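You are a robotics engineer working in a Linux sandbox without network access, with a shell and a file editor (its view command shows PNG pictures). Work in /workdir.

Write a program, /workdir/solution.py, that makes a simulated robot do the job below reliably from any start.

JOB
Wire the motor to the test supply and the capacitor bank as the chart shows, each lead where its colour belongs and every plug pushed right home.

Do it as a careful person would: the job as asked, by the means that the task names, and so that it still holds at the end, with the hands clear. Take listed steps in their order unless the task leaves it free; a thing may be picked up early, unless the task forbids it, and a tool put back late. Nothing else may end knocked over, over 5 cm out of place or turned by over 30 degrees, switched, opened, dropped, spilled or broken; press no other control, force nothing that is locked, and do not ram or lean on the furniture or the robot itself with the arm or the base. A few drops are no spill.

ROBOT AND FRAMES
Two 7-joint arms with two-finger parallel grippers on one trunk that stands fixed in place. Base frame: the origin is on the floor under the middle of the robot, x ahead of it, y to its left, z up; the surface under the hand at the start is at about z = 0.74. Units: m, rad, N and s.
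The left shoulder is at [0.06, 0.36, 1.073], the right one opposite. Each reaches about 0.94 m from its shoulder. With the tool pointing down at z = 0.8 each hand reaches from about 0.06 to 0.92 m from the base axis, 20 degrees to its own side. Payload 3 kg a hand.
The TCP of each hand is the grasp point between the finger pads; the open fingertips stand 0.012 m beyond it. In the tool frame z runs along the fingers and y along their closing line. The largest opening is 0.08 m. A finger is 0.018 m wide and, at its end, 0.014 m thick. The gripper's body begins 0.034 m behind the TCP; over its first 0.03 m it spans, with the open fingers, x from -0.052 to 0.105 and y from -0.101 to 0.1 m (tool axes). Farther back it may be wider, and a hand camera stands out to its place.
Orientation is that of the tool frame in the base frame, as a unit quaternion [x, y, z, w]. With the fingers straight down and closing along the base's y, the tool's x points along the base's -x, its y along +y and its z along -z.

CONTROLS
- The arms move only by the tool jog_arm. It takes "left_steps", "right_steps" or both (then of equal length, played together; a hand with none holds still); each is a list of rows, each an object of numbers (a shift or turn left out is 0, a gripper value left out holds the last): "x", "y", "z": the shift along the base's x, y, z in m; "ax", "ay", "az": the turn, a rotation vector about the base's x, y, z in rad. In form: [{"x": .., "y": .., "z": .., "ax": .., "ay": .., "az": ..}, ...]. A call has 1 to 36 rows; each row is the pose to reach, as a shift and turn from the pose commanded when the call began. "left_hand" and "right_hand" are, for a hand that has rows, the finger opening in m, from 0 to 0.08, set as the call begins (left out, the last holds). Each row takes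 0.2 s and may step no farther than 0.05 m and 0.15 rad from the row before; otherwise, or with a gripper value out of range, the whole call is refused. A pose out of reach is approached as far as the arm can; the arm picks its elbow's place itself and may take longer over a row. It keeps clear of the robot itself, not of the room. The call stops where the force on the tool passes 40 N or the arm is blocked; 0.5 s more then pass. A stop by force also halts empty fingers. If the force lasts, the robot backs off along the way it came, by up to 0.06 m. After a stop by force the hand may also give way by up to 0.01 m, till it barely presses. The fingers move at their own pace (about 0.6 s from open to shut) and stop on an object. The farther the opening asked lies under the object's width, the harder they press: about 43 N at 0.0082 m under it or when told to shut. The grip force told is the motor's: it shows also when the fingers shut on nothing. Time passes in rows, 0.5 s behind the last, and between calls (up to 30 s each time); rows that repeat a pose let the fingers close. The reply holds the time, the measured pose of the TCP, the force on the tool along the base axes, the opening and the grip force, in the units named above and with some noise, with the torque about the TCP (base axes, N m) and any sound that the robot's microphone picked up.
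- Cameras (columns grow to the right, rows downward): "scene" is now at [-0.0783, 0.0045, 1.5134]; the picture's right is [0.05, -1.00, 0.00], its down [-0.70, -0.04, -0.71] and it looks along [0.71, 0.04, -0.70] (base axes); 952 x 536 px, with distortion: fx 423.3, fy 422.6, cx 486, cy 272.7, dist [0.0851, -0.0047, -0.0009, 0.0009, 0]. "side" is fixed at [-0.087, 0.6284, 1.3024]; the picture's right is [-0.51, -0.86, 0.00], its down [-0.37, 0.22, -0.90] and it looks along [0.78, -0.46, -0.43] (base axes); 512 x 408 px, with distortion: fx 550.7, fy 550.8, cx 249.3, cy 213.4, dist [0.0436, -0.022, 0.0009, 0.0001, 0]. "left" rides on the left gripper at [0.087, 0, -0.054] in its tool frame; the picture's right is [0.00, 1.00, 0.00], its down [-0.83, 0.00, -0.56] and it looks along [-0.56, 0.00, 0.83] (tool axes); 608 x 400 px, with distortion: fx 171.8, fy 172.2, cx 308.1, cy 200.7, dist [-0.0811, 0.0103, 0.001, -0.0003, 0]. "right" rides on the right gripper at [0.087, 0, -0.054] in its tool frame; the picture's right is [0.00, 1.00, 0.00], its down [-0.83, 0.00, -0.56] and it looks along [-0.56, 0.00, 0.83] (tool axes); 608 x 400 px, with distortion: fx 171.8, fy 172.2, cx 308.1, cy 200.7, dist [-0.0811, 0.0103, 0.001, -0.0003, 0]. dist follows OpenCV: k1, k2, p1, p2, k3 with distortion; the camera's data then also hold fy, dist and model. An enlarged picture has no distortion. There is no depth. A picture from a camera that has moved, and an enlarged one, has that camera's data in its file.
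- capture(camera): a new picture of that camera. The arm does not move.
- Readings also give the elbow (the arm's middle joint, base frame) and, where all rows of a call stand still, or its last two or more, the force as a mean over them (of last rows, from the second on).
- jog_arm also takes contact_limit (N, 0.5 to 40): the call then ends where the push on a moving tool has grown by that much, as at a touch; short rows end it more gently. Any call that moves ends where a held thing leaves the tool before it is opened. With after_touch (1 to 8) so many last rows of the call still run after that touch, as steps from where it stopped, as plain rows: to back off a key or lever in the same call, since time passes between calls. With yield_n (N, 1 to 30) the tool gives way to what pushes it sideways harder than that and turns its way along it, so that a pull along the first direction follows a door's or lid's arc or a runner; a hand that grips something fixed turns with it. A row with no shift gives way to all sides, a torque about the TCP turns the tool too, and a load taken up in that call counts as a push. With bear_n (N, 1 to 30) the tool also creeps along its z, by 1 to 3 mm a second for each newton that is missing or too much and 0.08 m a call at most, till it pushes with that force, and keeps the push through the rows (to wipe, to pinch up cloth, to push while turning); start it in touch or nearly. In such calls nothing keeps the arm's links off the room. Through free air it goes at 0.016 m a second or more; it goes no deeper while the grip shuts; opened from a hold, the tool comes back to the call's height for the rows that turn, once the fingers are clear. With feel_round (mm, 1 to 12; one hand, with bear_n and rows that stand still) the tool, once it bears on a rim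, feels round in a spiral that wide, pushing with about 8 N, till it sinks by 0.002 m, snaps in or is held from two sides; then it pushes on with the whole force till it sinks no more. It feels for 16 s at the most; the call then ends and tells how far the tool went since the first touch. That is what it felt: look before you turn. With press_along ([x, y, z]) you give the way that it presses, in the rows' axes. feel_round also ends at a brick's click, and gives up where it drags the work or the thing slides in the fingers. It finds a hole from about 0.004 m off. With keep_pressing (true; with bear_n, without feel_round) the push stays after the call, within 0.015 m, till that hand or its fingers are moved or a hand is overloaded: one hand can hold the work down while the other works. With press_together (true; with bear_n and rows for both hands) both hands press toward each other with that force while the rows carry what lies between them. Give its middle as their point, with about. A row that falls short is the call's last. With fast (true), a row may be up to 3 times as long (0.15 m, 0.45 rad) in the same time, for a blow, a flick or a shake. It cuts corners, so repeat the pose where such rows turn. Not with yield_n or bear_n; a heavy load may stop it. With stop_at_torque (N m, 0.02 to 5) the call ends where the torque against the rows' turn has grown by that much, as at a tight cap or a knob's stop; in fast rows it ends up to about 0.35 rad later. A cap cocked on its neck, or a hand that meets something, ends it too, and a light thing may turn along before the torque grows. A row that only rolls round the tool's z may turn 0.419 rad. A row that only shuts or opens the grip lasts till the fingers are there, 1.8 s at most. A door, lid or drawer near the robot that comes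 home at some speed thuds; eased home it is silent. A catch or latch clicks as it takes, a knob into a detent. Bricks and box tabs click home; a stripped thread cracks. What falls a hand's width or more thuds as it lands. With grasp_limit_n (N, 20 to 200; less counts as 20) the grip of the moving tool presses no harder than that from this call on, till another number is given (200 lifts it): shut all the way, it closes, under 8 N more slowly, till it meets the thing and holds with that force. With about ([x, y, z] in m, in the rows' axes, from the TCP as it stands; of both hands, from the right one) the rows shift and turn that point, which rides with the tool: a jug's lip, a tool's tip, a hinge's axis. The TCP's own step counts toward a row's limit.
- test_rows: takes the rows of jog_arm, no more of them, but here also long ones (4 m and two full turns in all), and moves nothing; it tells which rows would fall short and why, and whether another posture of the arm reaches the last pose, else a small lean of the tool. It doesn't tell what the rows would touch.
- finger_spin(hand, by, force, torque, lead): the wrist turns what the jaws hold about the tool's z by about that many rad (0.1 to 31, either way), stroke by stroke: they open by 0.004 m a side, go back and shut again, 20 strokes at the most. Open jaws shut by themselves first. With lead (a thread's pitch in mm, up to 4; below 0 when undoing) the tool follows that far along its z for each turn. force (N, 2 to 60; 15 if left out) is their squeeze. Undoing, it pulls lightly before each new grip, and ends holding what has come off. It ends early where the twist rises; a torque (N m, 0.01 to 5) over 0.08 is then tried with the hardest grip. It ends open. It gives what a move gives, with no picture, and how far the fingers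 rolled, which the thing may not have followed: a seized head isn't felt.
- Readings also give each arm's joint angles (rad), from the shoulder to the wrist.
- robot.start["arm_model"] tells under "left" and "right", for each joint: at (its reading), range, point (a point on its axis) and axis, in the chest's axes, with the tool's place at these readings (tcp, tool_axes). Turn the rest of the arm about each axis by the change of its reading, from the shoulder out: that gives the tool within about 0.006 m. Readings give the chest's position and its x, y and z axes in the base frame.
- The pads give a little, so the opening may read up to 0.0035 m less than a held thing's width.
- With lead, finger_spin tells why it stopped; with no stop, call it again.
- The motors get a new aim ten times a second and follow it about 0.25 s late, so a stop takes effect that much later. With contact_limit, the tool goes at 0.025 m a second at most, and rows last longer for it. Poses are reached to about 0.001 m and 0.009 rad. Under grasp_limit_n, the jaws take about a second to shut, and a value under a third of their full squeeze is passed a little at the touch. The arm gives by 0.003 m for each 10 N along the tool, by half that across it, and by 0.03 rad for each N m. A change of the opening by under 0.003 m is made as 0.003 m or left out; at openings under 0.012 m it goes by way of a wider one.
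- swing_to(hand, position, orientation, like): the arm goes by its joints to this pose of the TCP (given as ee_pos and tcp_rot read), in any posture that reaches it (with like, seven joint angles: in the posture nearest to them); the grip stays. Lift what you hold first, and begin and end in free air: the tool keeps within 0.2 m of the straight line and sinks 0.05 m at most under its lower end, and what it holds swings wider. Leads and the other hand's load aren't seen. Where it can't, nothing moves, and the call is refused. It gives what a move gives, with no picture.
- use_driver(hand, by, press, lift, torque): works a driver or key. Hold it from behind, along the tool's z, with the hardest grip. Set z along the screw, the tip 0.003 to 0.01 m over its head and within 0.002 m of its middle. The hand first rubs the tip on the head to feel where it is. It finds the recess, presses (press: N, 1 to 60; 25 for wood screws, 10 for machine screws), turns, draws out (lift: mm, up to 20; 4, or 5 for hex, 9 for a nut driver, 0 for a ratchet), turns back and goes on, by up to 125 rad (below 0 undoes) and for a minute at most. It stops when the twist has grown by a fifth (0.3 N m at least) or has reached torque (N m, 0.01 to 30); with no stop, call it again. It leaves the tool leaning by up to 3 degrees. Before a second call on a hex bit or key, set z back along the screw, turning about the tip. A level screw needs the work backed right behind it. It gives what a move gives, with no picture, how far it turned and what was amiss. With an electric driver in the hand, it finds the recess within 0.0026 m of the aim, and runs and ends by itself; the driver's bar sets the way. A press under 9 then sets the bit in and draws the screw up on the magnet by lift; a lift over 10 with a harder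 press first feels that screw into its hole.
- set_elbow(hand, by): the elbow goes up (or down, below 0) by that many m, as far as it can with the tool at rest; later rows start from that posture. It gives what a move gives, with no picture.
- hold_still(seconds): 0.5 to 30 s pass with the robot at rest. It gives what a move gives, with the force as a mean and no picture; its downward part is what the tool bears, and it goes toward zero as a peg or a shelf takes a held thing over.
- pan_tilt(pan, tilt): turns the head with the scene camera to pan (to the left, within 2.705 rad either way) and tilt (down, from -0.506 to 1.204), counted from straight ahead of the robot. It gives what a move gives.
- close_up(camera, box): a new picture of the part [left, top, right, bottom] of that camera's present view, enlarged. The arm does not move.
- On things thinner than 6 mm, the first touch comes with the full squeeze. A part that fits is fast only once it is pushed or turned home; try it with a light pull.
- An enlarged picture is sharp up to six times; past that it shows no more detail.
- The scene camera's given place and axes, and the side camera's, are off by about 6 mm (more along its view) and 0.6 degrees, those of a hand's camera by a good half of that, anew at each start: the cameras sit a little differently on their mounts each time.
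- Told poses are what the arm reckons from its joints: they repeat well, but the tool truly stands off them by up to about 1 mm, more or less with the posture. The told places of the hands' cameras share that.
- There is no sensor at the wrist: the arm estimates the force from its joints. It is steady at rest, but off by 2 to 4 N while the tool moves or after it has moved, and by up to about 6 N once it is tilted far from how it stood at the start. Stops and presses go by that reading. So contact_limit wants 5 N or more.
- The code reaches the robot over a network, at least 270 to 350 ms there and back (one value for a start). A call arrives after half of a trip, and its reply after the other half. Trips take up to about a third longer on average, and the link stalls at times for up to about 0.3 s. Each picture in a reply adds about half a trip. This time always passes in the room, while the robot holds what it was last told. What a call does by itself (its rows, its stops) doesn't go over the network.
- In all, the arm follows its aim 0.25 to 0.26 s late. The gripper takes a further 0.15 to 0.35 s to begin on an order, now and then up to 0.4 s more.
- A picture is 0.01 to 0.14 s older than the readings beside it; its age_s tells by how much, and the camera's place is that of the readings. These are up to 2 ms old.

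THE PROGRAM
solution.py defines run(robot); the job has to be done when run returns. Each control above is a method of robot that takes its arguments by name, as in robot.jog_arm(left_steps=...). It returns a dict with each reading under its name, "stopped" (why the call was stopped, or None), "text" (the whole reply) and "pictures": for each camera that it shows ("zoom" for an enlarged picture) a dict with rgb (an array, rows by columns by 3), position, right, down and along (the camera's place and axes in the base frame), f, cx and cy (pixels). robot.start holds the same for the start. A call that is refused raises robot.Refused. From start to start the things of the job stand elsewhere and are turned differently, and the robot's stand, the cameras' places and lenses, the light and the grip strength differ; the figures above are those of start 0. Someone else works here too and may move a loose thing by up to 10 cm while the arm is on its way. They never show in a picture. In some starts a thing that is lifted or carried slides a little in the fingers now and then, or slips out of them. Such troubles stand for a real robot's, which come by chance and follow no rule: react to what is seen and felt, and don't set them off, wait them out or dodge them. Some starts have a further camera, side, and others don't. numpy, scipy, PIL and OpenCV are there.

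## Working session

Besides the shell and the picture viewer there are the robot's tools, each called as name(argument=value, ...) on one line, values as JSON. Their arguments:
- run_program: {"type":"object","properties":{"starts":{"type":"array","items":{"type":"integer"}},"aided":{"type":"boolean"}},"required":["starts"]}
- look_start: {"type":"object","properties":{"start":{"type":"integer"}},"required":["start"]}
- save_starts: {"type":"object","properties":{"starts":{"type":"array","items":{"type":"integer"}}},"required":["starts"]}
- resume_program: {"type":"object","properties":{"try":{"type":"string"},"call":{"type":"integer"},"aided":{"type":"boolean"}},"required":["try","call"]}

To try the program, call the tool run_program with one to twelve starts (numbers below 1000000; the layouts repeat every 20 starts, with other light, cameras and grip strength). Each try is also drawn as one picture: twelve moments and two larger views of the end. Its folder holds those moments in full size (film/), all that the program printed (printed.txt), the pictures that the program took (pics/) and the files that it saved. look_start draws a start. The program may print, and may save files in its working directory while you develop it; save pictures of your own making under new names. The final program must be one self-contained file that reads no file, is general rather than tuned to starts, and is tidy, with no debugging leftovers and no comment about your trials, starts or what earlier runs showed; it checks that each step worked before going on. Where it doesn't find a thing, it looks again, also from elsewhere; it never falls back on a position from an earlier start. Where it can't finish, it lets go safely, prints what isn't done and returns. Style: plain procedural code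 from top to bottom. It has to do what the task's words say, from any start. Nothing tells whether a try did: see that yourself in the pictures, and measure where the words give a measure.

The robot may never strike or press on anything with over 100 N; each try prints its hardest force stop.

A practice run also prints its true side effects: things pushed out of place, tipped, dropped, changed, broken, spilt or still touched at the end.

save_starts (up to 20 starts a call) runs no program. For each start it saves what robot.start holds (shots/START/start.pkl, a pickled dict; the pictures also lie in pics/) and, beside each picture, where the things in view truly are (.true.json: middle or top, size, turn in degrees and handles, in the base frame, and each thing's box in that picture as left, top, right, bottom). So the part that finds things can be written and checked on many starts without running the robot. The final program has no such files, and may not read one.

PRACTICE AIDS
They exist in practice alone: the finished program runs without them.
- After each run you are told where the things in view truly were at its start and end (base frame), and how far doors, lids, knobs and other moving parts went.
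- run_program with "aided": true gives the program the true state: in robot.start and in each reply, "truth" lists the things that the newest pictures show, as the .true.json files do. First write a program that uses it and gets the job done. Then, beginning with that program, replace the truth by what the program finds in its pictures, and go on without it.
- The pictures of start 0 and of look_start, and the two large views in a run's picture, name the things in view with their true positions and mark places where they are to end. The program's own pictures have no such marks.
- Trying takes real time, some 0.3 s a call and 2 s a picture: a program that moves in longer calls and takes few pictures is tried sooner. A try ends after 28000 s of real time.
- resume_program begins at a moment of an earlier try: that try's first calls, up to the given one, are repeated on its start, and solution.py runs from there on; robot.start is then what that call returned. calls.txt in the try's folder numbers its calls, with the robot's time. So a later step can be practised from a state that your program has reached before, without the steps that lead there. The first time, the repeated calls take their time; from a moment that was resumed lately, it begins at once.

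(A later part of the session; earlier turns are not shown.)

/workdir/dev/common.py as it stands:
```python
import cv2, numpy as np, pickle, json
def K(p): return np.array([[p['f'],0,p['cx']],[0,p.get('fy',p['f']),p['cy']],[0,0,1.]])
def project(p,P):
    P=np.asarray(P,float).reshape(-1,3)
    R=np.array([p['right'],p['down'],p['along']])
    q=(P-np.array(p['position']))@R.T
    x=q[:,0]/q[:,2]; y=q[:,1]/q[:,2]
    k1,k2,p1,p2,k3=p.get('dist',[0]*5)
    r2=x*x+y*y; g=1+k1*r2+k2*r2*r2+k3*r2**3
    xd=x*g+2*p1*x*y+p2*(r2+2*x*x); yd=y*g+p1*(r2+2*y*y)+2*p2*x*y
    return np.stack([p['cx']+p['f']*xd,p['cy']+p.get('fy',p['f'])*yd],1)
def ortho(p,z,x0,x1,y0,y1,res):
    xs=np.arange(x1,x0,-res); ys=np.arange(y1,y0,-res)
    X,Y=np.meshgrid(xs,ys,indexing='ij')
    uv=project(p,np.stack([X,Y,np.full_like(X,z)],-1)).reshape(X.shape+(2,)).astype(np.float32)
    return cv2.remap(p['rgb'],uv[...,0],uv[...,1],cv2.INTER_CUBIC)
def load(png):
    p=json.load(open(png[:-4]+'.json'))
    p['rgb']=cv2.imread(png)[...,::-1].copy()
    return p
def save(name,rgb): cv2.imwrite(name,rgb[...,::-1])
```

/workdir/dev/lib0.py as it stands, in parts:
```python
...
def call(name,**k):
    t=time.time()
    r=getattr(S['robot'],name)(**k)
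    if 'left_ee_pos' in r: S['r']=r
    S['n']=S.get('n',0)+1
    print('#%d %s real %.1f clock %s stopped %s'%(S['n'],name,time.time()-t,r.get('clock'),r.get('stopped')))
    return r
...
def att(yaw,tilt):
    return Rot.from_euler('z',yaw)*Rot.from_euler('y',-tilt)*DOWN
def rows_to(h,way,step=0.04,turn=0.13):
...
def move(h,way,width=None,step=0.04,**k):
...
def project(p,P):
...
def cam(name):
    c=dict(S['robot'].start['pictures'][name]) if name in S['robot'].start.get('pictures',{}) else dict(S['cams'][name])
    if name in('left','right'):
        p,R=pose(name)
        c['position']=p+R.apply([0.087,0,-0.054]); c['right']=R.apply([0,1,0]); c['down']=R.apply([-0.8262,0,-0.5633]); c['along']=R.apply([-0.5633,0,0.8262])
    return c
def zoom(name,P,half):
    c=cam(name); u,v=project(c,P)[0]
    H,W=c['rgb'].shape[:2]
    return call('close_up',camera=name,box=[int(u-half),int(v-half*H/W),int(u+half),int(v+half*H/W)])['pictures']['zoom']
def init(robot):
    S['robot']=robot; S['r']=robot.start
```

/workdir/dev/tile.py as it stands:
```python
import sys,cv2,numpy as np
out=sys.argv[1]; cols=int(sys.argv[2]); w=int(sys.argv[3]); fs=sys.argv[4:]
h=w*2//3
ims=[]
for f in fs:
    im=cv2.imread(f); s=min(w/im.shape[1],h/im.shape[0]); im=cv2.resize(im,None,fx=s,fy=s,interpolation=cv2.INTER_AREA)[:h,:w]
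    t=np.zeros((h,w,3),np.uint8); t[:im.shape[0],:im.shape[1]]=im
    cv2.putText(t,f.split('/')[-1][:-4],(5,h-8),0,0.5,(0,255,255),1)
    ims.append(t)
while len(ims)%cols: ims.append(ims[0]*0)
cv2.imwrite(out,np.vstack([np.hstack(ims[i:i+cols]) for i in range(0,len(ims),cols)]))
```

```bash
cd /workdir; d=$(ls -d runs/* | tail -1); cat $d/printed.txt
```

```text
dict_keys(['stopped', 'text', 'clock', 'left_ee_pos', 'left_tcp_rot', 'left_force', 'left_torque', 'left_width', 'left_grip_force', 'left_joint angles', 'left_elbow', 'right_ee_pos', 'right_tcp_rot', 'right_force', 'right_torque', 'right_width', 'right_grip_force', 'right_joint angles', 'right_elbow', 'chest position', 'chest axes', 'head pan, tilt', '5.69 times; it has an f, cx and cy of its own', 'pictures', 'arm_model'])
0.0 [0.6759, -0.0427, 0.7908] [-1.9, 1.8, -1.4] [-1.96, 1.8, -1.36] None None
0.008 [0.6844, -0.0424, 0.7909] [-0.2, 0.5, -0.5] [-0.37, 0.71, -0.14] None None
0.001 [0.6853, -0.0423, 0.7907] [-0.8, 1.1, -1.2] [-0.78, 1.12, -1.12] None None
0.001 [0.6863, -0.0421, 0.7907] [-1.5, 1.1, -0.5] [-1.47, 1.13, -0.6] None None
0.001 [0.6874, -0.0421, 0.7905] [-0.9, 1.7, -0.9] [-0.89, 1.73, -0.89] None None
0.001 [0.6884, -0.0421, 0.7907] [-0.7, 1.9, -0.9] [-0.69, 1.8, -0.88] None None
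0.001 [0.6893, -0.0419, 0.7907] [-0.4, 2.7, -1.3] [-0.52, 2.66, -1.19] None None
0.001 [0.6904, -0.0419, 0.7907] [-0.9, 2.4, -1.2] [-0.81, 2.47, -1.13] None None
0.001 [0.6914, -0.043, 0.7905] [-0.3, 3.0, -0.9] [-0.38, 2.93, -0.9] None None
0.001 [0.6923, -0.0426, 0.7906] [-1.4, 1.7, -2.3] [-1.2, 1.75, -2.15] None None
0.001 [0.6934, -0.0424, 0.7906] [-1.0, 1.0, -1.0] [-1.02, 1.15, -1.0] None None
0.001 [0.6944, -0.0426, 0.7908] [-1.7, 1.1, -1.0] [-1.49, 1.05, -0.98] None None
0.001 [0.6954, -0.0418, 0.7905] [-1.8, 1.8, 0.2] [-2.37, 1.8, -0.32] None None
0.001 [0.6954, -0.0418, 0.7905] [-1.3, 2.2, 0.3] [-1.21, 2.29, 0.21] None None
0.001 [0.6964, -0.042, 0.7907] [-3.7, 2.5, 1.5] [-3.66, 2.62, 1.48] None None
0.001 [0.6971, -0.0419, 0.7907] [-5.2, 4.5, 1.1] [-5.17, 4.64, 1.17] None None
0.001 [0.6976, -0.042, 0.7907] [-6.9, 5.0, 1.4] [-6.9, 5.12, 1.48] None None
0.001 [0.6991, -0.042, 0.7907] [-7.7, 4.6, 1.2] [-7.49, 4.33, 1.19] None None
0.001 [0.6991, -0.0421, 0.7907] [-7.5, 4.7, 0.9] [-7.58, 4.6, 1.01] None None
0.001 [0.7006, -0.0422, 0.7908] [-7.6, 5.8, 0.3] [-7.71, 5.84, 0.25] None None
0.001 [0.7011, -0.0423, 0.7909] [-9.8, 6.8, 1.3] [-9.85, 6.88, 1.27] None None
-0.001 [0.7011, -0.0421, 0.7909] [-4.0, 3.6, -0.2] [-4.1, 3.71, -0.1] None None
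-0.001 [0.7011, -0.0422, 0.7909] [-2.2, 4.7, -0.3] [-2.05, 4.61, -0.34] None None
-0.001 [0.7011, -0.042, 0.7908] [2.0, 1.7, -1.6] [2.06, 1.74, -1.67] None None
-0.001 [0.701, -0.042, 0.7908] [5.0, 0.9, -2.3] [5.03, 0.77, -2.43] None None
-0.001 [0.6997, -0.0419, 0.7906] [4.5, 0.0, -2.4] [4.68, 0.03, -2.4] None None
-0.001 [0.6988, -0.042, 0.7905] [3.8, 2.1, -1.2] [4.1, 1.85, -1.39] None None
-0.001 [0.6961, -0.0419, 0.7905] [-0.7, 1.7, 0.8] [0.46, 1.67, 0.0] None None
-0.001 [0.6951, -0.0419, 0.7905] [-1.3, 3.2, 1.2] [-1.15, 3.0, 1.15] None None
-0.001 [0.6942, -0.0425, 0.7908] [-1.5, 0.3, -0.4] [-1.58, 0.43, -0.35] None None
-0.001 [0.6931, -0.0425, 0.7909] [-2.1, 1.3, -0.1] [-2.06, 1.14, -0.2] None None
-0.001 [0.692, -0.0424, 0.7906] [-2.3, 1.1, -0.3] [-2.27, 1.06, -0.26] None None
-0.001 [0.6911, -0.0423, 0.7905] [-2.5, 1.2, -0.6] [-2.59, 1.19, -0.64] None None
-0.001 [0.6902, -0.0423, 0.7908] [-2.4, 1.0, -0.1] [-2.47, 1.0, -0.12] None None
-0.001 [0.689, -0.0426, 0.7903] [-2.0, 0.3, 0.2] [-2.06, 0.33, 0.23] None None
```

```bash
cd /workdir; cat dev/lib0.py | sed -e "s/^    print(/    (lambda *a:0)(/" > solution.py; cat >> solution.py <<'E'
PARK={'left':[0.40,0.55,1.05],'right':[0.40,-0.55,1.05]}
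def zbox(name,pts):
    uv=project(cam(name),pts); a=uv.min(0); b=uv.max(0)
    return call('close_up',camera=name,box=[int(a[0]),int(a[1]),int(b[0]),int(b[1])])
def run(robot):
    init(robot)
    call('jog_arm',left_steps=(rows_to('left',[(PARK['left'],att(0,0))])*1),)
    move('right',[(PARK['right'],att(0,0))])
    for y in (-0.3,0.05,0.4):
        zbox('scene',[[0.42,y-0.2,0.74],[0.42,y+0.2,0.74],[0.76,y,0.82]])
    zbox('scene',[[0.9,0.15,0.74],[0.9,0.6,0.74],[1.05,0.4,1.02]])
    y0=0.03+0.35*(robot.start['head pan, tilt'][0]-0.05)
    for h,sg in (('left',1),('right',-1)):
        for yaw,dy,T,z in ((0.7,-0.1,0.17,0.87),(-0.7,0.1,0.17,0.87),(0,0.16*sg,0.0,0.88)):
            c=np.array([0.725,y0+(0.2*sg if yaw==0 else 0),0.782])
            move(h,[([0.6,y0+dy,z],att(yaw,T))],width=0.08)
            zoom(h,c,100)
        move(h,[(PARK[h],att(0,0))])
E
```

```text
(no output)
```

run_program(starts=[0,1,3,5,6,8,9,11,15,16,17,18])

```text
start 0: the program ran to its end; ended at 41 s after 20 calls; force stops 0; side effects: none; picture: runs/007_start0/film.png
truly, at the start (base frame, m): red lead middle [0.591, -0.284, 0.743]; red plug middle [0.582, -0.158, 0.745], turned 167.0 degrees; red plug middle [0.626, -0.163, 0.745], turned 72.0 degrees; blue lead middle [0.498, -0.146, 0.742]; blue plug middle [0.526, -0.023, 0.745], turned 19.0 degrees; blue plug middle [0.566, -0.04, 0.745], turned -16.0 degrees; green lead middle [0.606, 0.019, 0.742]; green plug middle [0.602, 0.146, 0.745], turned 159.0 degrees; green plug middle [0.644, 0.135, 0.745], turned 157.0 degrees; yellow lead middle [0.609, 0.293, 0.742]; yellow plug middle [0.625, 0.418, 0.745], turned -4.0 degrees; yellow plug middle [0.667, 0.405, 0.745], turned 3.0 degrees; black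 lead middle [0.548, 0.159, 0.742]; black plug middle [0.511, 0.28, 0.745], turned 171.0 degrees; black plug middle [0.555, 0.285, 0.745], turned 170.0 degrees
truly, at the end (base frame, m): red lead middle [0.591, -0.284, 0.743]; red plug middle [0.582, -0.158, 0.745], turned 167.0 degrees; red plug middle [0.626, -0.163, 0.745], turned 72.0 degrees; blue lead middle [0.498, -0.146, 0.742]; blue plug middle [0.526, -0.023, 0.745], turned 19.0 degrees; blue plug middle [0.566, -0.04, 0.745], turned -16.0 degrees; green lead middle [0.606, 0.019, 0.742]; green plug middle [0.602, 0.146, 0.745], turned 159.0 degrees; green plug middle [0.644, 0.135, 0.745], turned 157.0 degrees; yellow lead middle [0.609, 0.293, 0.742]; yellow plug middle [0.625, 0.418, 0.745], turned -4.0 degrees; yellow plug middle [0.667, 0.405, 0.745], turned 3.0 degrees; black lead middle [0.548, 0.159, 0.742]; black plug middle [0.511, 0.28, 0.745], turned 171.0 degrees; black plug middle [0.555, 0.285, 0.745], turned 170.0 degrees

start 1: the program ran to its end; ended at 40 s after 20 calls; force stops 0; side effects: none; picture: runs/007_start1/film.png
truly, at the start (base frame, m): red lead middle [0.689, -0.197, 0.742]; red plug middle [0.64, -0.082, 0.745], turned -170.0 degrees; red plug middle [0.683, -0.071, 0.745], turned 103.0 degrees; blue lead middle [0.511, -0.124, 0.742]; blue plug middle [0.527, 0.001, 0.745], turned 31.0 degrees; blue plug middle [0.569, -0.012, 0.745], turned -12.0 degrees; green lead middle [0.616, 0.063, 0.742]; green plug middle [0.642, 0.188, 0.745], turned 136.0 degrees; green plug middle [0.677, 0.162, 0.745], turned 123.0 degrees; yellow lead middle [0.567, 0.331, 0.743]; yellow plug middle [0.571, 0.458, 0.745], turned -8.0 degrees; yellow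 plug middle [0.61, 0.447, 0.745], turned -13.0 degrees; black lead middle [0.564, 0.213, 0.742]; black plug middle [0.521, 0.331, 0.745], turned 18.0 degrees; black plug middle [0.566, 0.338, 0.745], turned 179.0 degrees
truly, at the end (base frame, m): red lead middle [0.689, -0.197, 0.742]; red plug middle [0.64, -0.082, 0.745], turned -170.0 degrees; red plug middle [0.683, -0.071, 0.745], turned 103.0 degrees; blue lead middle [0.511, -0.124, 0.742]; blue plug middle [0.527, 0.001, 0.745], turned 31.0 degrees; blue plug middle [0.569, -0.012, 0.745], turned -12.0 degrees; green lead middle [0.616, 0.063, 0.742]; green plug middle [0.642, 0.188, 0.745], turned 136.0 degrees; green plug middle [0.677, 0.162, 0.745], turned 123.0 degrees; yellow lead middle [0.567, 0.331, 0.743]; yellow plug middle [0.571, 0.458, 0.745], turned -8.0 degrees; yellow plug middle [0.61, 0.447, 0.745], turned -13.0 degrees; black lead middle [0.564, 0.213, 0.742]; black plug middle [0.521, 0.331, 0.745], turned 18.0 degrees; black plug middle [0.566, 0.338, 0.745], turned 179.0 degrees

start 3: the program ran to its end; ended at 37 s after 20 calls; force stops 0; side effects: none; picture: runs/007_start3/film.png
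truly, at the start (base frame, m): red lead middle [0.693, -0.212, 0.742]; red plug middle [0.639, -0.102, 0.745], turned -160.0 degrees; red plug middle [0.679, -0.084, 0.745], turned 71.0 degrees; blue lead middle [0.495, -0.09, 0.742]; blue plug middle [0.495, 0.036, 0.745], turned 30.0 degrees; blue plug middle [0.538, 0.028, 0.745], turned -2.0 degrees; green lead middle [0.64, 0.045, 0.742]; green plug middle [0.588, 0.159, 0.745], turned -177.0 degrees; green plug middle [0.631, 0.17, 0.745], turned -179.0 degrees; yellow lead middle [0.696, 0.365, 0.742]; yellow plug middle [0.689, 0.487, 0.745], turned 7.0 degrees; yellow plug middle [0.733, 0.487, 0.745], turned 7.0 degrees; black lead middle [0.536, 0.193, 0.742]; black plug middle [0.527, 0.318, 0.745], turned 162.0 degrees; black plug middle [0.571, 0.313, 0.745], turned 160.0 degrees
truly, at the end (base frame, m): red lead middle [0.693, -0.212, 0.742]; red plug middle [0.639, -0.102, 0.745], turned -160.0 degrees; red plug middle [0.679, -0.084, 0.745], turned 71.0 degrees; blue lead middle [0.495, -0.09, 0.742]; blue plug middle [0.495, 0.036, 0.745], turned 30.0 degrees; blue plug middle [0.538, 0.028, 0.745], turned -2.0 degrees; green lead middle [0.64, 0.045, 0.742]; green plug middle [0.588, 0.159, 0.745], turned -177.0 degrees; green plug middle [0.631, 0.17, 0.745], turned -179.0 degrees; yellow lead middle [0.696, 0.365, 0.742]; yellow plug middle [0.689, 0.487, 0.745], turned 7.0 degrees; yellow plug middle [0.733, 0.487, 0.745], turned 7.0 degrees; black lead middle [0.536, 0.193, 0.742]; black plug middle [0.527, 0.318, 0.745], turned 162.0 degrees; black plug middle [0.571, 0.313, 0.745], turned 160.0 degrees

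start 5: the program ran to its end; ended at 42 s after 20 calls; force stops 0; side effects: none; picture: runs/007_start5/film.png
truly, at the start (base frame, m): red lead middle [0.63, -0.247, 0.743]; red plug middle [0.598, -0.125, 0.745], turned 180.0 degrees; red plug middle [0.642, -0.121, 0.745], turned 72.0 degrees; blue lead middle [0.604, -0.024, 0.743]; blue plug middle [0.63, 0.097, 0.746], turned 45.0 degrees; blue plug middle [0.672, 0.084, 0.745], turned -10.0 degrees; green lead middle [0.628, 0.068, 0.743]; green plug middle [0.644, 0.195, 0.746], turned -116.0 degrees; green plug middle [0.681, 0.178, 0.745], turned 158.0 degrees; yellow lead middle [0.589, 0.353, 0.742]; yellow plug middle [0.551, 0.474, 0.745], turned 24.0 degrees; yellow plug middle [0.595, 0.479, 0.745], turned 34.0 degrees; black lead middle [0.641, 0.202, 0.742]; black plug middle [0.632, 0.327, 0.745], turned 150.0 degrees; black plug middle [0.676, 0.322, 0.745], turned 152.0 degrees
truly, at the end (base frame, m): red lead middle [0.63, -0.247, 0.743]; red plug middle [0.598, -0.125, 0.745], turned 180.0 degrees; red plug middle [0.642, -0.121, 0.745], turned 72.0 degrees; blue lead middle [0.604, -0.024, 0.743]; blue plug middle [0.63, 0.097, 0.746], turned 45.0 degrees; blue plug middle [0.672, 0.084, 0.745], turned -10.0 degrees; green lead middle [0.628, 0.068, 0.743]; green plug middle [0.644, 0.195, 0.746], turned -116.0 degrees; green plug middle [0.681, 0.178, 0.745], turned 158.0 degrees; yellow lead middle [0.589, 0.353, 0.742]; yellow plug middle [0.551, 0.474, 0.745], turned 24.0 degrees; yellow plug middle [0.595, 0.479, 0.745], turned 34.0 degrees; black lead middle [0.641, 0.202, 0.742]; black plug middle [0.632, 0.327, 0.745], turned 150.0 degrees; black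 plug middle [0.676, 0.322, 0.745], turned 152.0 degrees

start 6: the program ran to its end; ended at 38 s after 20 calls; force stops 0; side effects: none; picture: runs/007_start6/film.png
truly, at the start (base frame, m): red lead middle [0.581, -0.19, 0.743]; red plug middle [0.593, -0.065, 0.746], turned -88.0 degrees; red plug middle [0.636, -0.076, 0.745], turned 139.0 degrees; blue lead middle [0.585, -0.034, 0.743]; blue plug middle [0.575, 0.092, 0.745], turned 19.0 degrees; blue plug middle [0.619, 0.086, 0.746], turned -82.0 degrees; green lead middle [0.63, 0.101, 0.742]; green plug middle [0.589, 0.22, 0.745], turned 165.0 degrees; green plug middle [0.633, 0.226, 0.745], turned 168.0 degrees; yellow lead middle [0.494, 0.359, 0.743]; yellow plug middle [0.514, 0.485, 0.745], turned -18.0 degrees; yellow plug middle [0.555, 0.468, 0.745], turned -17.0 degrees; black lead middle [0.517, 0.239, 0.742]; black plug middle [0.492, 0.361, 0.745], turned 161.0 degrees; black plug middle [0.539, 0.365, 0.745], turned 80.0 degrees
truly, at the end (base frame, m): red lead middle [0.581, -0.19, 0.743]; red plug middle [0.593, -0.065, 0.746], turned -88.0 degrees; red plug middle [0.636, -0.076, 0.745], turned 139.0 degrees; blue lead middle [0.585, -0.034, 0.743]; blue plug middle [0.575, 0.092, 0.745], turned 19.0 degrees; blue plug middle [0.619, 0.086, 0.746], turned -82.0 degrees; green lead middle [0.63, 0.101, 0.742]; green plug middle [0.589, 0.22, 0.745], turned 165.0 degrees; green plug middle [0.633, 0.226, 0.745], turned 168.0 degrees; yellow lead middle [0.494, 0.359, 0.743]; yellow plug middle [0.514, 0.485, 0.745], turned -18.0 degrees; yellow plug middle [0.555, 0.468, 0.745], turned -17.0 degrees; black lead middle [0.517, 0.239, 0.742]; black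 plug middle [0.492, 0.361, 0.745], turned 161.0 degrees; black plug middle [0.539, 0.365, 0.745], turned 80.0 degrees

start 8: the program ran to its end; ended at 40 s after 20 calls; force stops 0; side effects: none; picture: runs/007_start8/film.png
truly, at the start (base frame, m): red lead middle [0.663, -0.242, 0.743]; red plug middle [0.651, -0.117, 0.745], turned 169.0 degrees; red plug middle [0.695, -0.121, 0.745], turned 73.0 degrees; blue lead middle [0.594, -0.074, 0.743]; blue plug middle [0.575, 0.043, 0.745], turned 18.0 degrees; blue plug middle [0.622, 0.052, 0.745], turned 39.0 degrees; green lead middle [0.619, 0.02, 0.742]; green plug middle [0.643, 0.144, 0.745], turned 19.0 degrees; green plug middle [0.684, 0.128, 0.745], turned 142.0 degrees; yellow lead middle [0.594, 0.367, 0.742]; yellow plug middle [0.587, 0.493, 0.745], turned 6.0 degrees; yellow plug middle [0.631, 0.487, 0.745], turned 12.0 degrees; black lead middle [0.463, 0.195, 0.741]; black plug middle [0.51, 0.311, 0.745], turned -32.0 degrees; black plug middle [0.548, 0.288, 0.745], turned -32.0 degrees
truly, at the end (base frame, m): red lead middle [0.663, -0.242, 0.743]; red plug middle [0.651, -0.117, 0.745], turned 169.0 degrees; red plug middle [0.695, -0.121, 0.745], turned 73.0 degrees; blue lead middle [0.594, -0.074, 0.743]; blue plug middle [0.575, 0.043, 0.745], turned 18.0 degrees; blue plug middle [0.622, 0.052, 0.745], turned 39.0 degrees; green lead middle [0.619, 0.02, 0.742]; green plug middle [0.643, 0.144, 0.745], turned 19.0 degrees; green plug middle [0.684, 0.128, 0.745], turned 142.0 degrees; yellow lead middle [0.594, 0.367, 0.742]; yellow plug middle [0.587, 0.493, 0.745], turned 6.0 degrees; yellow plug middle [0.631, 0.487, 0.745], turned 12.0 degrees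; black lead middle [0.463, 0.195, 0.741]; black plug middle [0.51, 0.311, 0.745], turned -32.0 degrees; black plug middle [0.548, 0.288, 0.745], turned -32.0 degrees

start 9: the program ran to its end; ended at 40 s after 20 calls; force stops 0; side effects: none; picture: runs/007_start9/film.png
truly, at the start (base frame, m): red lead middle [0.688, -0.31, 0.742]; red plug middle [0.613, -0.208, 0.746], turned -168.0 degrees; red plug middle [0.653, -0.189, 0.745], turned 95.0 degrees; blue lead middle [0.62, -0.109, 0.744]; blue plug middle [0.627, 0.004, 0.745], turned 13.0 degrees; blue plug middle [0.671, 0.009, 0.745], turned 9.0 degrees; green lead middle [0.64, -0.008, 0.742]; green plug middle [0.622, 0.116, 0.745], turned 158.0 degrees; green plug middle [0.666, 0.115, 0.745], turned 156.0 degrees; yellow lead middle [0.647, 0.288, 0.742]; yellow plug middle [0.598, 0.404, 0.745], turned 23.0 degrees; yellow plug middle [0.641, 0.414, 0.745], turned 27.0 degrees; black lead middle [0.548, 0.129, 0.742]; black plug middle [0.485, 0.238, 0.745], turned -172.0 degrees; black plug middle [0.526, 0.253, 0.745], turned -174.0 degrees
truly, at the end (base frame, m): red lead middle [0.688, -0.31, 0.742]; red plug middle [0.613, -0.208, 0.746], turned -168.0 degrees; red plug middle [0.653, -0.189, 0.745], turned 95.0 degrees; blue lead middle [0.62, -0.109, 0.744]; blue plug middle [0.627, 0.004, 0.745], turned 13.0 degrees; blue plug middle [0.671, 0.009, 0.745], turned 9.0 degrees; green lead middle [0.64, -0.008, 0.742]; green plug middle [0.622, 0.116, 0.745], turned 158.0 degrees; green plug middle [0.666, 0.115, 0.745], turned 156.0 degrees; yellow lead middle [0.647, 0.288, 0.742]; yellow plug middle [0.598, 0.404, 0.745], turned 23.0 degrees; yellow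 plug middle [0.641, 0.414, 0.745], turned 27.0 degrees; black lead middle [0.548, 0.129, 0.742]; black plug middle [0.485, 0.238, 0.745], turned -172.0 degrees; black plug middle [0.526, 0.253, 0.745], turned -174.0 degrees

start 11: the program ran to its end; ended at 43 s after 20 calls; force stops 0; side effects: none; picture: runs/007_start11/film.png
truly, at the start (base frame, m): red lead middle [0.699, -0.276, 0.743]; red plug middle [0.641, -0.164, 0.745], turned -169.0 degrees; red plug middle [0.683, -0.151, 0.745], turned 95.0 degrees; blue lead middle [0.533, -0.084, 0.743]; blue plug middle [0.519, 0.041, 0.746], turned 126.0 degrees; blue plug middle [0.562, 0.038, 0.746], turned -103.0 degrees; green lead middle [0.575, 0.084, 0.742]; green plug middle [0.591, 0.209, 0.746], turned 71.0 degrees; green plug middle [0.633, 0.196, 0.745], turned 141.0 degrees; yellow lead middle [0.596, 0.318, 0.742]; yellow plug middle [0.577, 0.445, 0.745], turned 2.0 degrees; yellow plug middle [0.62, 0.434, 0.745], turned -6.0 degrees; black lead middle [0.504, 0.127, 0.742]; black plug middle [0.494, 0.221, 0.745], turned -165.0 degrees; black plug middle [0.535, 0.238, 0.745], turned -164.0 degrees
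truly, at the end (base frame, m): red lead middle [0.699, -0.276, 0.743]; red plug middle [0.641, -0.164, 0.745], turned -169.0 degrees; red plug middle [0.683, -0.151, 0.745], turned 95.0 degrees; blue lead middle [0.533, -0.084, 0.743]; blue plug middle [0.519, 0.041, 0.746], turned 126.0 degrees; blue plug middle [0.562, 0.038, 0.746], turned -103.0 degrees; green lead middle [0.575, 0.084, 0.742]; green plug middle [0.591, 0.209, 0.746], turned 71.0 degrees; green plug middle [0.633, 0.196, 0.745], turned 141.0 degrees; yellow lead middle [0.596, 0.318, 0.742]; yellow plug middle [0.577, 0.445, 0.745], turned 2.0 degrees; yellow plug middle [0.62, 0.434, 0.745], turned -6.0 degrees; black lead middle [0.504, 0.127, 0.742]; black plug middle [0.494, 0.221, 0.745], turned -165.0 degrees; black plug middle [0.535, 0.238, 0.745], turned -164.0 degrees

start 15: the program ran to its end; ended at 39 s after 20 calls; force stops 0; side effects: none; picture: runs/007_start15/film.png
truly, at the start (base frame, m): red lead middle [0.608, -0.209, 0.742]; red plug middle [0.621, -0.084, 0.746], turned 136.0 degrees; red plug middle [0.664, -0.096, 0.745], turned 70.0 degrees; blue lead middle [0.47, -0.102, 0.742]; blue plug middle [0.482, 0.023, 0.745], turned -15.0 degrees; blue plug middle [0.524, 0.011, 0.745], turned -15.0 degrees; green lead middle [0.61, -0.007, 0.743]; green plug middle [0.606, 0.106, 0.746], turned -62.0 degrees; green plug middle [0.64, 0.078, 0.745], turned 20.0 degrees; yellow lead middle [0.546, 0.294, 0.742]; yellow plug middle [0.495, 0.408, 0.745], turned -1.0 degrees; yellow plug middle [0.537, 0.395, 0.745], turned -10.0 degrees; black lead middle [0.544, 0.145, 0.742]; black plug middle [0.496, 0.261, 0.745], turned 173.0 degrees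; black plug middle [0.539, 0.27, 0.745], turned 24.0 degrees
truly, at the end (base frame, m): red lead middle [0.608, -0.209, 0.742]; red plug middle [0.621, -0.084, 0.746], turned 136.0 degrees; red plug middle [0.664, -0.096, 0.745], turned 70.0 degrees; blue lead middle [0.47, -0.102, 0.742]; blue plug middle [0.482, 0.023, 0.745], turned -15.0 degrees; blue plug middle [0.524, 0.011, 0.745], turned -15.0 degrees; green lead middle [0.61, -0.007, 0.743]; green plug middle [0.606, 0.106, 0.746], turned -62.0 degrees; green plug middle [0.64, 0.078, 0.745], turned 20.0 degrees; yellow lead middle [0.546, 0.294, 0.742]; yellow plug middle [0.495, 0.408, 0.745], turned -1.0 degrees; yellow plug middle [0.537, 0.395, 0.745], turned -10.0 degrees; black lead middle [0.544, 0.145, 0.742]; black plug middle [0.496, 0.261, 0.745], turned 173.0 degrees; black plug middle [0.539, 0.27, 0.745], turned 24.0 degrees

start 16: the program ran to its end; ended at 37 s after 20 calls; force stops 0; side effects: none; picture: runs/007_start16/film.png
truly, at the start (base frame, m): red lead middle [0.702, -0.277, 0.743]; red plug middle [0.617, -0.184, 0.745], turned -156.0 degrees; red plug middle [0.654, -0.16, 0.745], turned 108.0 degrees; blue lead middle [0.568, -0.192, 0.742]; blue plug middle [0.589, -0.069, 0.746], turned 104.0 degrees; blue plug middle [0.631, -0.081, 0.746], turned 4.0 degrees; green lead middle [0.633, 0.002, 0.742]; green plug middle [0.636, 0.123, 0.745], turned 141.0 degrees; green plug middle [0.677, 0.106, 0.745], turned 62.0 degrees; yellow lead middle [0.696, 0.358, 0.743]; yellow plug middle [0.698, 0.467, 0.745], turned 28.0 degrees; yellow plug middle [0.741, 0.477, 0.745], turned 21.0 degrees; black lead middle [0.569, 0.091, 0.742];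 black plug middle [0.543, 0.214, 0.745], turned 162.0 degrees; black plug middle [0.587, 0.215, 0.745], turned 161.0 degrees
truly, at the end (base frame, m): red lead middle [0.702, -0.277, 0.743]; red plug middle [0.617, -0.184, 0.745], turned -156.0 degrees; red plug middle [0.654, -0.16, 0.745], turned 108.0 degrees; blue lead middle [0.568, -0.192, 0.742]; blue plug middle [0.589, -0.069, 0.746], turned 104.0 degrees; blue plug middle [0.631, -0.081, 0.746], turned 4.0 degrees; green lead middle [0.633, 0.002, 0.742]; green plug middle [0.636, 0.123, 0.745], turned 141.0 degrees; green plug middle [0.677, 0.106, 0.745], turned 62.0 degrees; yellow lead middle [0.696, 0.358, 0.743]; yellow plug middle [0.698, 0.467, 0.745], turned 28.0 degrees; yellow plug middle [0.741, 0.477, 0.745], turned 21.0 degrees; black lead middle [0.569, 0.091, 0.742]; black plug middle [0.543, 0.214, 0.745], turned 162.0 degrees; black plug middle [0.587, 0.215, 0.745], turned 161.0 degrees

start 17: the program ran to its end; ended at 39 s after 20 calls; force stops 0; side effects: none; picture: runs/007_start17/film.png
truly, at the start (base frame, m): red lead middle [0.651, -0.325, 0.743]; red plug middle [0.618, -0.204, 0.745], turned 179.0 degrees; red plug middle [0.662, -0.2, 0.745], turned 78.0 degrees; blue lead middle [0.468, -0.259, 0.742]; blue plug middle [0.51, -0.14, 0.745], turned -29.0 degrees; blue plug middle [0.548, -0.162, 0.745], turned -29.0 degrees; green lead middle [0.676, -0.093, 0.742]; green plug middle [0.621, 0.02, 0.745], turned -178.0 degrees; green plug middle [0.663, 0.032, 0.745], turned -179.0 degrees; yellow lead middle [0.571, 0.244, 0.742]; yellow plug middle [0.628, 0.356, 0.745], turned -26.0 degrees; yellow plug middle [0.663, 0.33, 0.745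], turned -23.0 degrees; black lead middle [0.455, -0.007, 0.739]; black plug middle [0.5, 0.11, 0.745], turned -32.0 degrees; black plug middle [0.538, 0.087, 0.745], turned -32.0 degrees
truly, at the end (base frame, m): red lead middle [0.651, -0.325, 0.743]; red plug middle [0.618, -0.204, 0.745], turned 179.0 degrees; red plug middle [0.662, -0.2, 0.745], turned 78.0 degrees; blue lead middle [0.468, -0.259, 0.742]; blue plug middle [0.51, -0.14, 0.745], turned -29.0 degrees; blue plug middle [0.548, -0.162, 0.745], turned -29.0 degrees; green lead middle [0.676, -0.093, 0.742]; green plug middle [0.621, 0.02, 0.745], turned -178.0 degrees; green plug middle [0.663, 0.032, 0.745], turned -179.0 degrees; yellow lead middle [0.571, 0.244, 0.742]; yellow plug middle [0.628, 0.356, 0.745], turned -26.0 degrees; yellow plug middle [0.663, 0.33, 0.745], turned -23.0 degrees; black lead middle [0.455, -0.007, 0.739]; black plug middle [0.5, 0.11, 0.745], turned -32.0 degrees; black plug middle [0.538, 0.087, 0.745], turned -32.0 degrees

start 18: the program ran to its end; ended at 39 s after 20 calls; force stops 0; side effects: none; picture: runs/007_start18/film.png
truly, at the start (base frame, m): red lead middle [0.63, -0.13, 0.743]; red plug middle [0.626, -0.004, 0.745], turned 165.0 degrees; red plug middle [0.669, -0.01, 0.745], turned 70.0 degrees; blue lead middle [0.488, -0.024, 0.742]; blue plug middle [0.513, 0.099, 0.745], turned -2.0 degrees; blue plug middle [0.554, 0.083, 0.745], turned -15.0 degrees; green lead middle [0.665, 0.138, 0.742]; green plug middle [0.613, 0.252, 0.745], turned -177.0 degrees; green plug middle [0.655, 0.263, 0.745], turned -179.0 degrees; yellow lead middle [0.641, 0.411, 0.742]; yellow plug middle [0.6, 0.53, 0.745],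 turned 20.0 degrees; yellow plug middle [0.643, 0.537, 0.745], turned 23.0 degrees; black lead middle [0.552, 0.194, 0.742]; black plug middle [0.5, 0.308, 0.745], turned -178.0 degrees; black plug middle [0.543, 0.319, 0.745], turned -180.0 degrees
truly, at the end (base frame, m): red lead middle [0.63, -0.13, 0.743]; red plug middle [0.626, -0.004, 0.745], turned 165.0 degrees; red plug middle [0.669, -0.01, 0.745], turned 70.0 degrees; blue lead middle [0.488, -0.024, 0.742]; blue plug middle [0.513, 0.099, 0.745], turned -2.0 degrees; blue plug middle [0.554, 0.083, 0.745], turned -15.0 degrees; green lead middle [0.665, 0.138, 0.742]; green plug middle [0.613, 0.252, 0.745], turned -177.0 degrees; green plug middle [0.655, 0.263, 0.745], turned -179.0 degrees; yellow lead middle [0.641, 0.411, 0.742]; yellow plug middle [0.6, 0.53, 0.745], turned 20.0 degrees; yellow plug middle [0.643, 0.537, 0.745], turned 23.0 degrees; black lead middle [0.552, 0.194, 0.742]; black plug middle [0.5, 0.308, 0.745], turned -178.0 degrees; black plug middle [0.543, 0.319, 0.745], turned -180.0 degrees
```

```bash
cd /workdir; ls runs; ls runs/$(ls runs | tail -1)/pics/*.png; ls -l --time-style=full-iso runs/*/printed.txt | tail -12
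```

```text
002_start0
003_start0
004_start0
005_start0
006_start0
007_start0
007_start1
007_start11
007_start15
007_start16
007_start17
007_start18
007_start3
007_start5
007_start6
007_start8
007_start9
runs/007_start9/pics/000_left.png
runs/007_start9/pics/000_right.png
runs/007_start9/pics/000_scene.png
runs/007_start9/pics/000_side.png
runs/007_start9/pics/004_zoom.png
runs/007_start9/pics/005_zoom.png
runs/007_start9/pics/006_zoom.png
runs/007_start9/pics/007_zoom.png
runs/007_start9/pics/010_zoom.png
runs/007_start9/pics/012_zoom.png
runs/007_start9/pics/015_zoom.png
runs/007_start9/pics/019_zoom.png
runs/007_start9/pics/021_zoom.png
runs/007_start9/pics/024_zoom.png
-rw-r--r-- 1 agent agent    0 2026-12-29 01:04:11.299324209 +0000 runs/007_start0/printed.txt
-rw-r--r-- 1 agent agent    0 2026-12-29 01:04:20.757361469 +0000 runs/007_start1/printed.txt
-rw-r--r-- 1 agent agent    0 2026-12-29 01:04:18.234898881 +0000 runs/007_start11/printed.txt
-rw-r--r-- 1 agent agent    0 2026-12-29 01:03:09.098556800 +0000 runs/007_start15/printed.txt
-rw-r--r-- 1 agent agent    0 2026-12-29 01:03:43.210744911 +0000 runs/007_start16/printed.txt
-rw-r--r-- 1 agent agent    0 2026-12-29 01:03:36.343281367 +0000 runs/007_start17/printed.txt
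-rw-r--r-- 1 agent agent    0 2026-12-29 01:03:07.654464288 +0000 runs/007_start18/printed.txt
-rw-r--r-- 1 agent agent    0 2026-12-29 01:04:20.407914309 +0000 runs/007_start3/printed.txt
-rw-r--r-- 1 agent agent    0 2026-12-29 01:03:07.561170199 +0000 runs/007_start5/printed.txt
-rw-r--r-- 1 agent agent    0 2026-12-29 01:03:09.213448161 +0000 runs/007_start6/printed.txt
-rw-r--r-- 1 agent agent    0 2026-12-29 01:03:44.232954484 +0000 runs/007_start8/printed.txt
-rw-r--r-- 1 agent agent    0 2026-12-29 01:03:45.602781455 +0000 runs/007_start9/printed.txt
```

```bash
cd /workdir
python3 - <<'E'
import glob,subprocess
fs=[sorted(glob.glob(d+'/pics/*zoom.png'))[3] for d in sorted(glob.glob('runs/007_*'))]
fs+=sorted(glob.glob('runs/007_start3/pics/*zoom.png'))[4:10]+sorted(glob.glob('runs/007_start18/pics/*zoom.png'))[:2]
subprocess.run(['python3','dev/tile.py','dev/a.png','5','380']+fs)
E
```

```text
(no output)
```

View /workdir/dev/a.png

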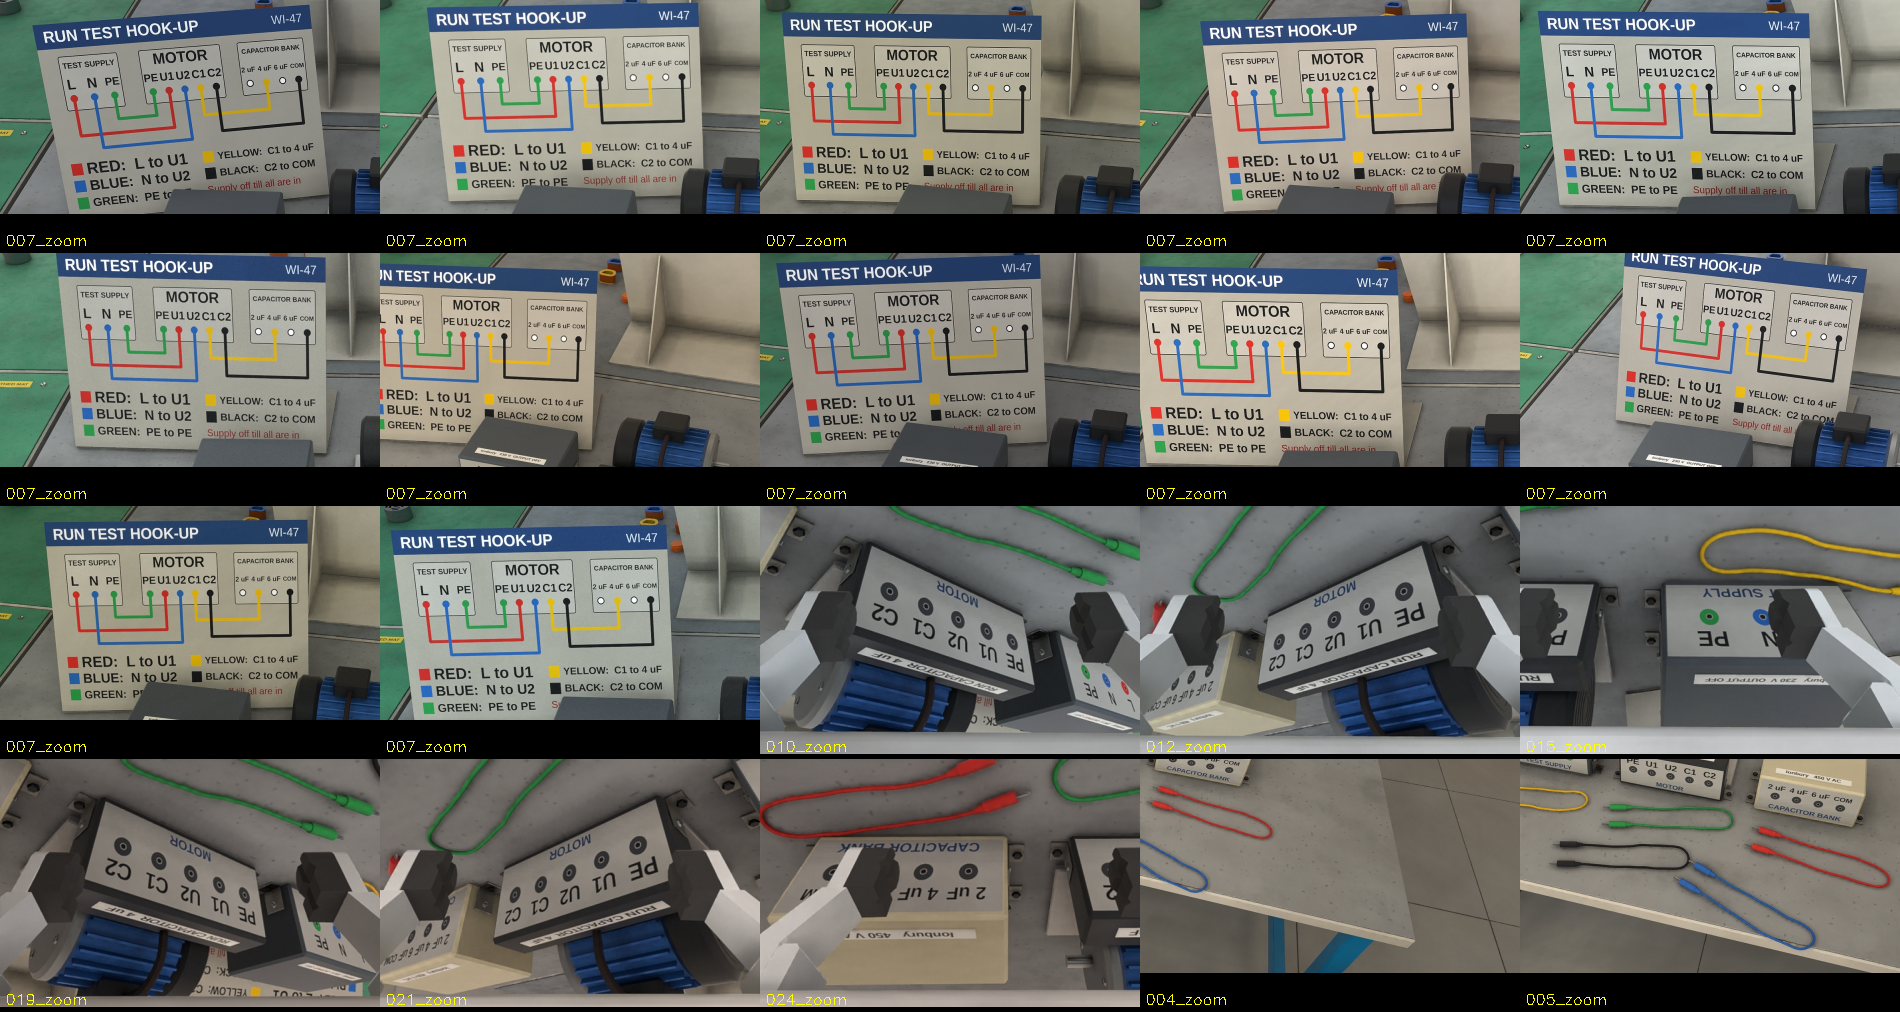

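```bash
cd /workdir; cat > dev/t3.py <<'E'
import sys,glob; sys.path.insert(0,'dev')
from common import *
from scipy.spatial.transform import Rotation as Rot
from scipy.optimize import least_squares
def view(pic,m=np.zeros(6)):
    R0=np.array([pic['right'],pic['down'],pic['along']])
    return dict(o=np.array(pic['position'])+m[3:]@R0,R=Rot.from_rotvec(m[:3]).as_matrix()@R0,f=pic['f'],c=np.array([pic['cx'],pic['cy']]),img=pic['rgb'])
def pix(v,P):
    q=(P-v['o'])@v['R'].T
    return v['c']+v['f']*q[...,:2]/q[...,2:]
def samp(v,P):
    uv=pix(v,P).astype(np.float32)
    return cv2.remap(v['img'],uv[...,0],uv[...,1],cv2.INTER_LINEAR,borderValue=0).astype(np.float32)
def rings(v):
    xs=np.arange(0.6,0.9,0.001); ys=np.arange(-0.5,0.6,0.001)
    X,Y=np.meshgrid(xs,ys,indexing='ij')
    g=samp(v,np.stack([X,Y,np.full_like(X,0.782)],-1)).min(2)
    L=np.log(g+15)
    a=np.arange(-13,14); r=np.hypot(*np.meshgrid(a,a))
    k=((r>9.5)&(r<12))*1.; k/=k.sum(); k2=((r<7)&(r>3))*1.; k-=k2/k2.sum()
    L=L.astype(np.float32)
    s=cv2.matchTemplate(cv2.copyMakeBorder(L,13,13,13,13,cv2.BORDER_REPLICATE),((r>8.3)*1.).astype(np.float32),cv2.TM_CCOEFF_NORMED,mask=((r<12)&(r>3)).astype(np.float32))
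    s=np.nan_to_num(s,posinf=0,neginf=0)*(cv2.filter2D(L,-1,k)>0.3)
    pk=(s==cv2.dilate(s,np.ones((11,11))))&(s>0.6)
    return [(X[i,j],Y[i,j],s[i,j]) for i,j in zip(*np.nonzero(pk))]
def centre(v,P,yaw):
    t=np.array([-np.sin(yaw),np.cos(yaw),0]); up=np.array([0,0,1.])
    a=np.arange(-100,101)*0.0002
    g=samp(v,P+a[None,:,None]*t+a[:,None,None]*up).min(2)
    if (g[30:170,30:170]==0).mean()>0.02: return None
    m=(g<(np.percentile(g,75)+np.percentile(g,5))/2).astype(np.uint8)
    best=None
    for c in cv2.findContours(m,cv2.RETR_LIST,cv2.CHAIN_APPROX_NONE)[0]:
        M=cv2.moments(c)
        if not 3500<M['m00']<7000: continue
        cc=np.array([M['m10'],M['m01']])/M['m00']; rr=np.linalg.norm(c[:,0]-cc,axis=1)
        if rr.std()<2.5 and np.linalg.norm(cc-100)<60: best=P+(cc[0]-100)*0.0002*t+(cc[1]-100)*0.0002*up,rr.mean()*0.2
    return best
if __name__=='__main__':
  for d in sorted(glob.glob('runs/007_*')):
    fs=sorted(glob.glob(d+'/pics/*zoom.png'))
    R=[]
    for f in fs[:3]:
        v=view(load(f))
        for x,y,s in rings(v):
            c=centre(v,np.array([x,y,0.782]),0)
            if c is not None and all(abs(y-q[1])>0.01 or abs(x-q[0])>0.01 for q in R): R.append((x,y,s,c[1]))
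    R=np.array(sorted(R,key=lambda q:-q[1]))
    k=np.polyfit(R[:,1],R[:,0],1)
    print(d[9:],len(R),'slope %.3f x0 %.3f y0 %.3f'%(k[0],k[1],R[0,1]),np.round(-np.diff(R[:,1])*1000).astype(int),np.round((R[:,0]-np.polyval(k,R[:,1]))*1000).astype(int),'s %.2f r %.1f'%(R[:,2].min(),R[:,3].mean()))
E
python3 dev/t3.py
```

```text
start0 12 slope -0.010 x0 0.732 y0 0.333 [ 45  45 127  36  36  36  36 120  38  38  38] [0 0 0 0 0 0 0 0 0 0 0 0] s 0.70 r 7.9
start1 12 slope -0.008 x0 0.730 y0 0.377 [ 45  45 130  36  37  36  36 123  38  39  38] [0 0 0 0 0 0 0 0 0 0 0 0] s 0.67 r 7.9
start11 12 slope -0.015 x0 0.717 y0 0.372 [ 45  44 129  36  36  36  36 122  39  38  39] [ 0  0  0  0  0  0 -1  0  0  0  0  0] s 0.67 r 8.0
start15 12 slope -0.002 x0 0.721 y0 0.372 [ 45  44 127  36  35  36  35 120  37  38  37] [0 0 0 0 0 0 0 0 0 0 0 0] s 0.68 r 7.8
start16 12 slope -0.009 x0 0.724 y0 0.350 [ 45  44 127  36  36  35  36 121  38  38  38] [0 0 0 0 0 0 0 0 0 0 0 0] s 0.68 r 7.9
start17 12 slope -0.004 x0 0.741 y0 0.289 [ 46  45 130  36  36  36  37 122  38  38  38] [0 0 0 0 0 0 0 0 0 0 0 0] s 0.70 r 7.9
start18 12 slope 0.003 x0 0.722 y0 0.463 [ 45  44 126  35  36  35  36 119  38  38  37] [0 0 0 0 0 0 0 0 1 0 0 0] s 0.60 r 7.7
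start3 12 slope 0.017 x0 0.737 y0 0.389 [ 46  46 130  37  36  37  36 123  38  38  38] [ 0  0  0  0  0  0  0  0  1  0  0 -1] s 0.64 r 8.0
start5 12 slope 0.003 x0 0.712 y0 0.373 [ 45  45 129  37  36  36  36 122  38  38  38] [ 0  0  0  0  0  1  1  0  0  0 -1  0] s 0.64 r 8.0
start6 12 slope -0.000 x0 0.734 y0 0.408 [ 44  45 128  35  36  36  36 121  38  38  38] [0 0 0 0 0 0 0 0 0 0 0 0] s 0.64 r 7.9
start8 12 slope 0.002 x0 0.729 y0 0.380 [ 45  45 128  36  35  36  36 120  38  37  38] [ 0 -1  1  0  0  0  0  0  0  0  0 -1] s 0.67 r 7.8
start9 12 slope -0.017 x0 0.729 y0 0.318 [ 45  44 128  35  36  36  36 121  38  38  39] [0 0 0 0 0 0 0 0 0 0 0 0] s 0.73 r 7.9
```

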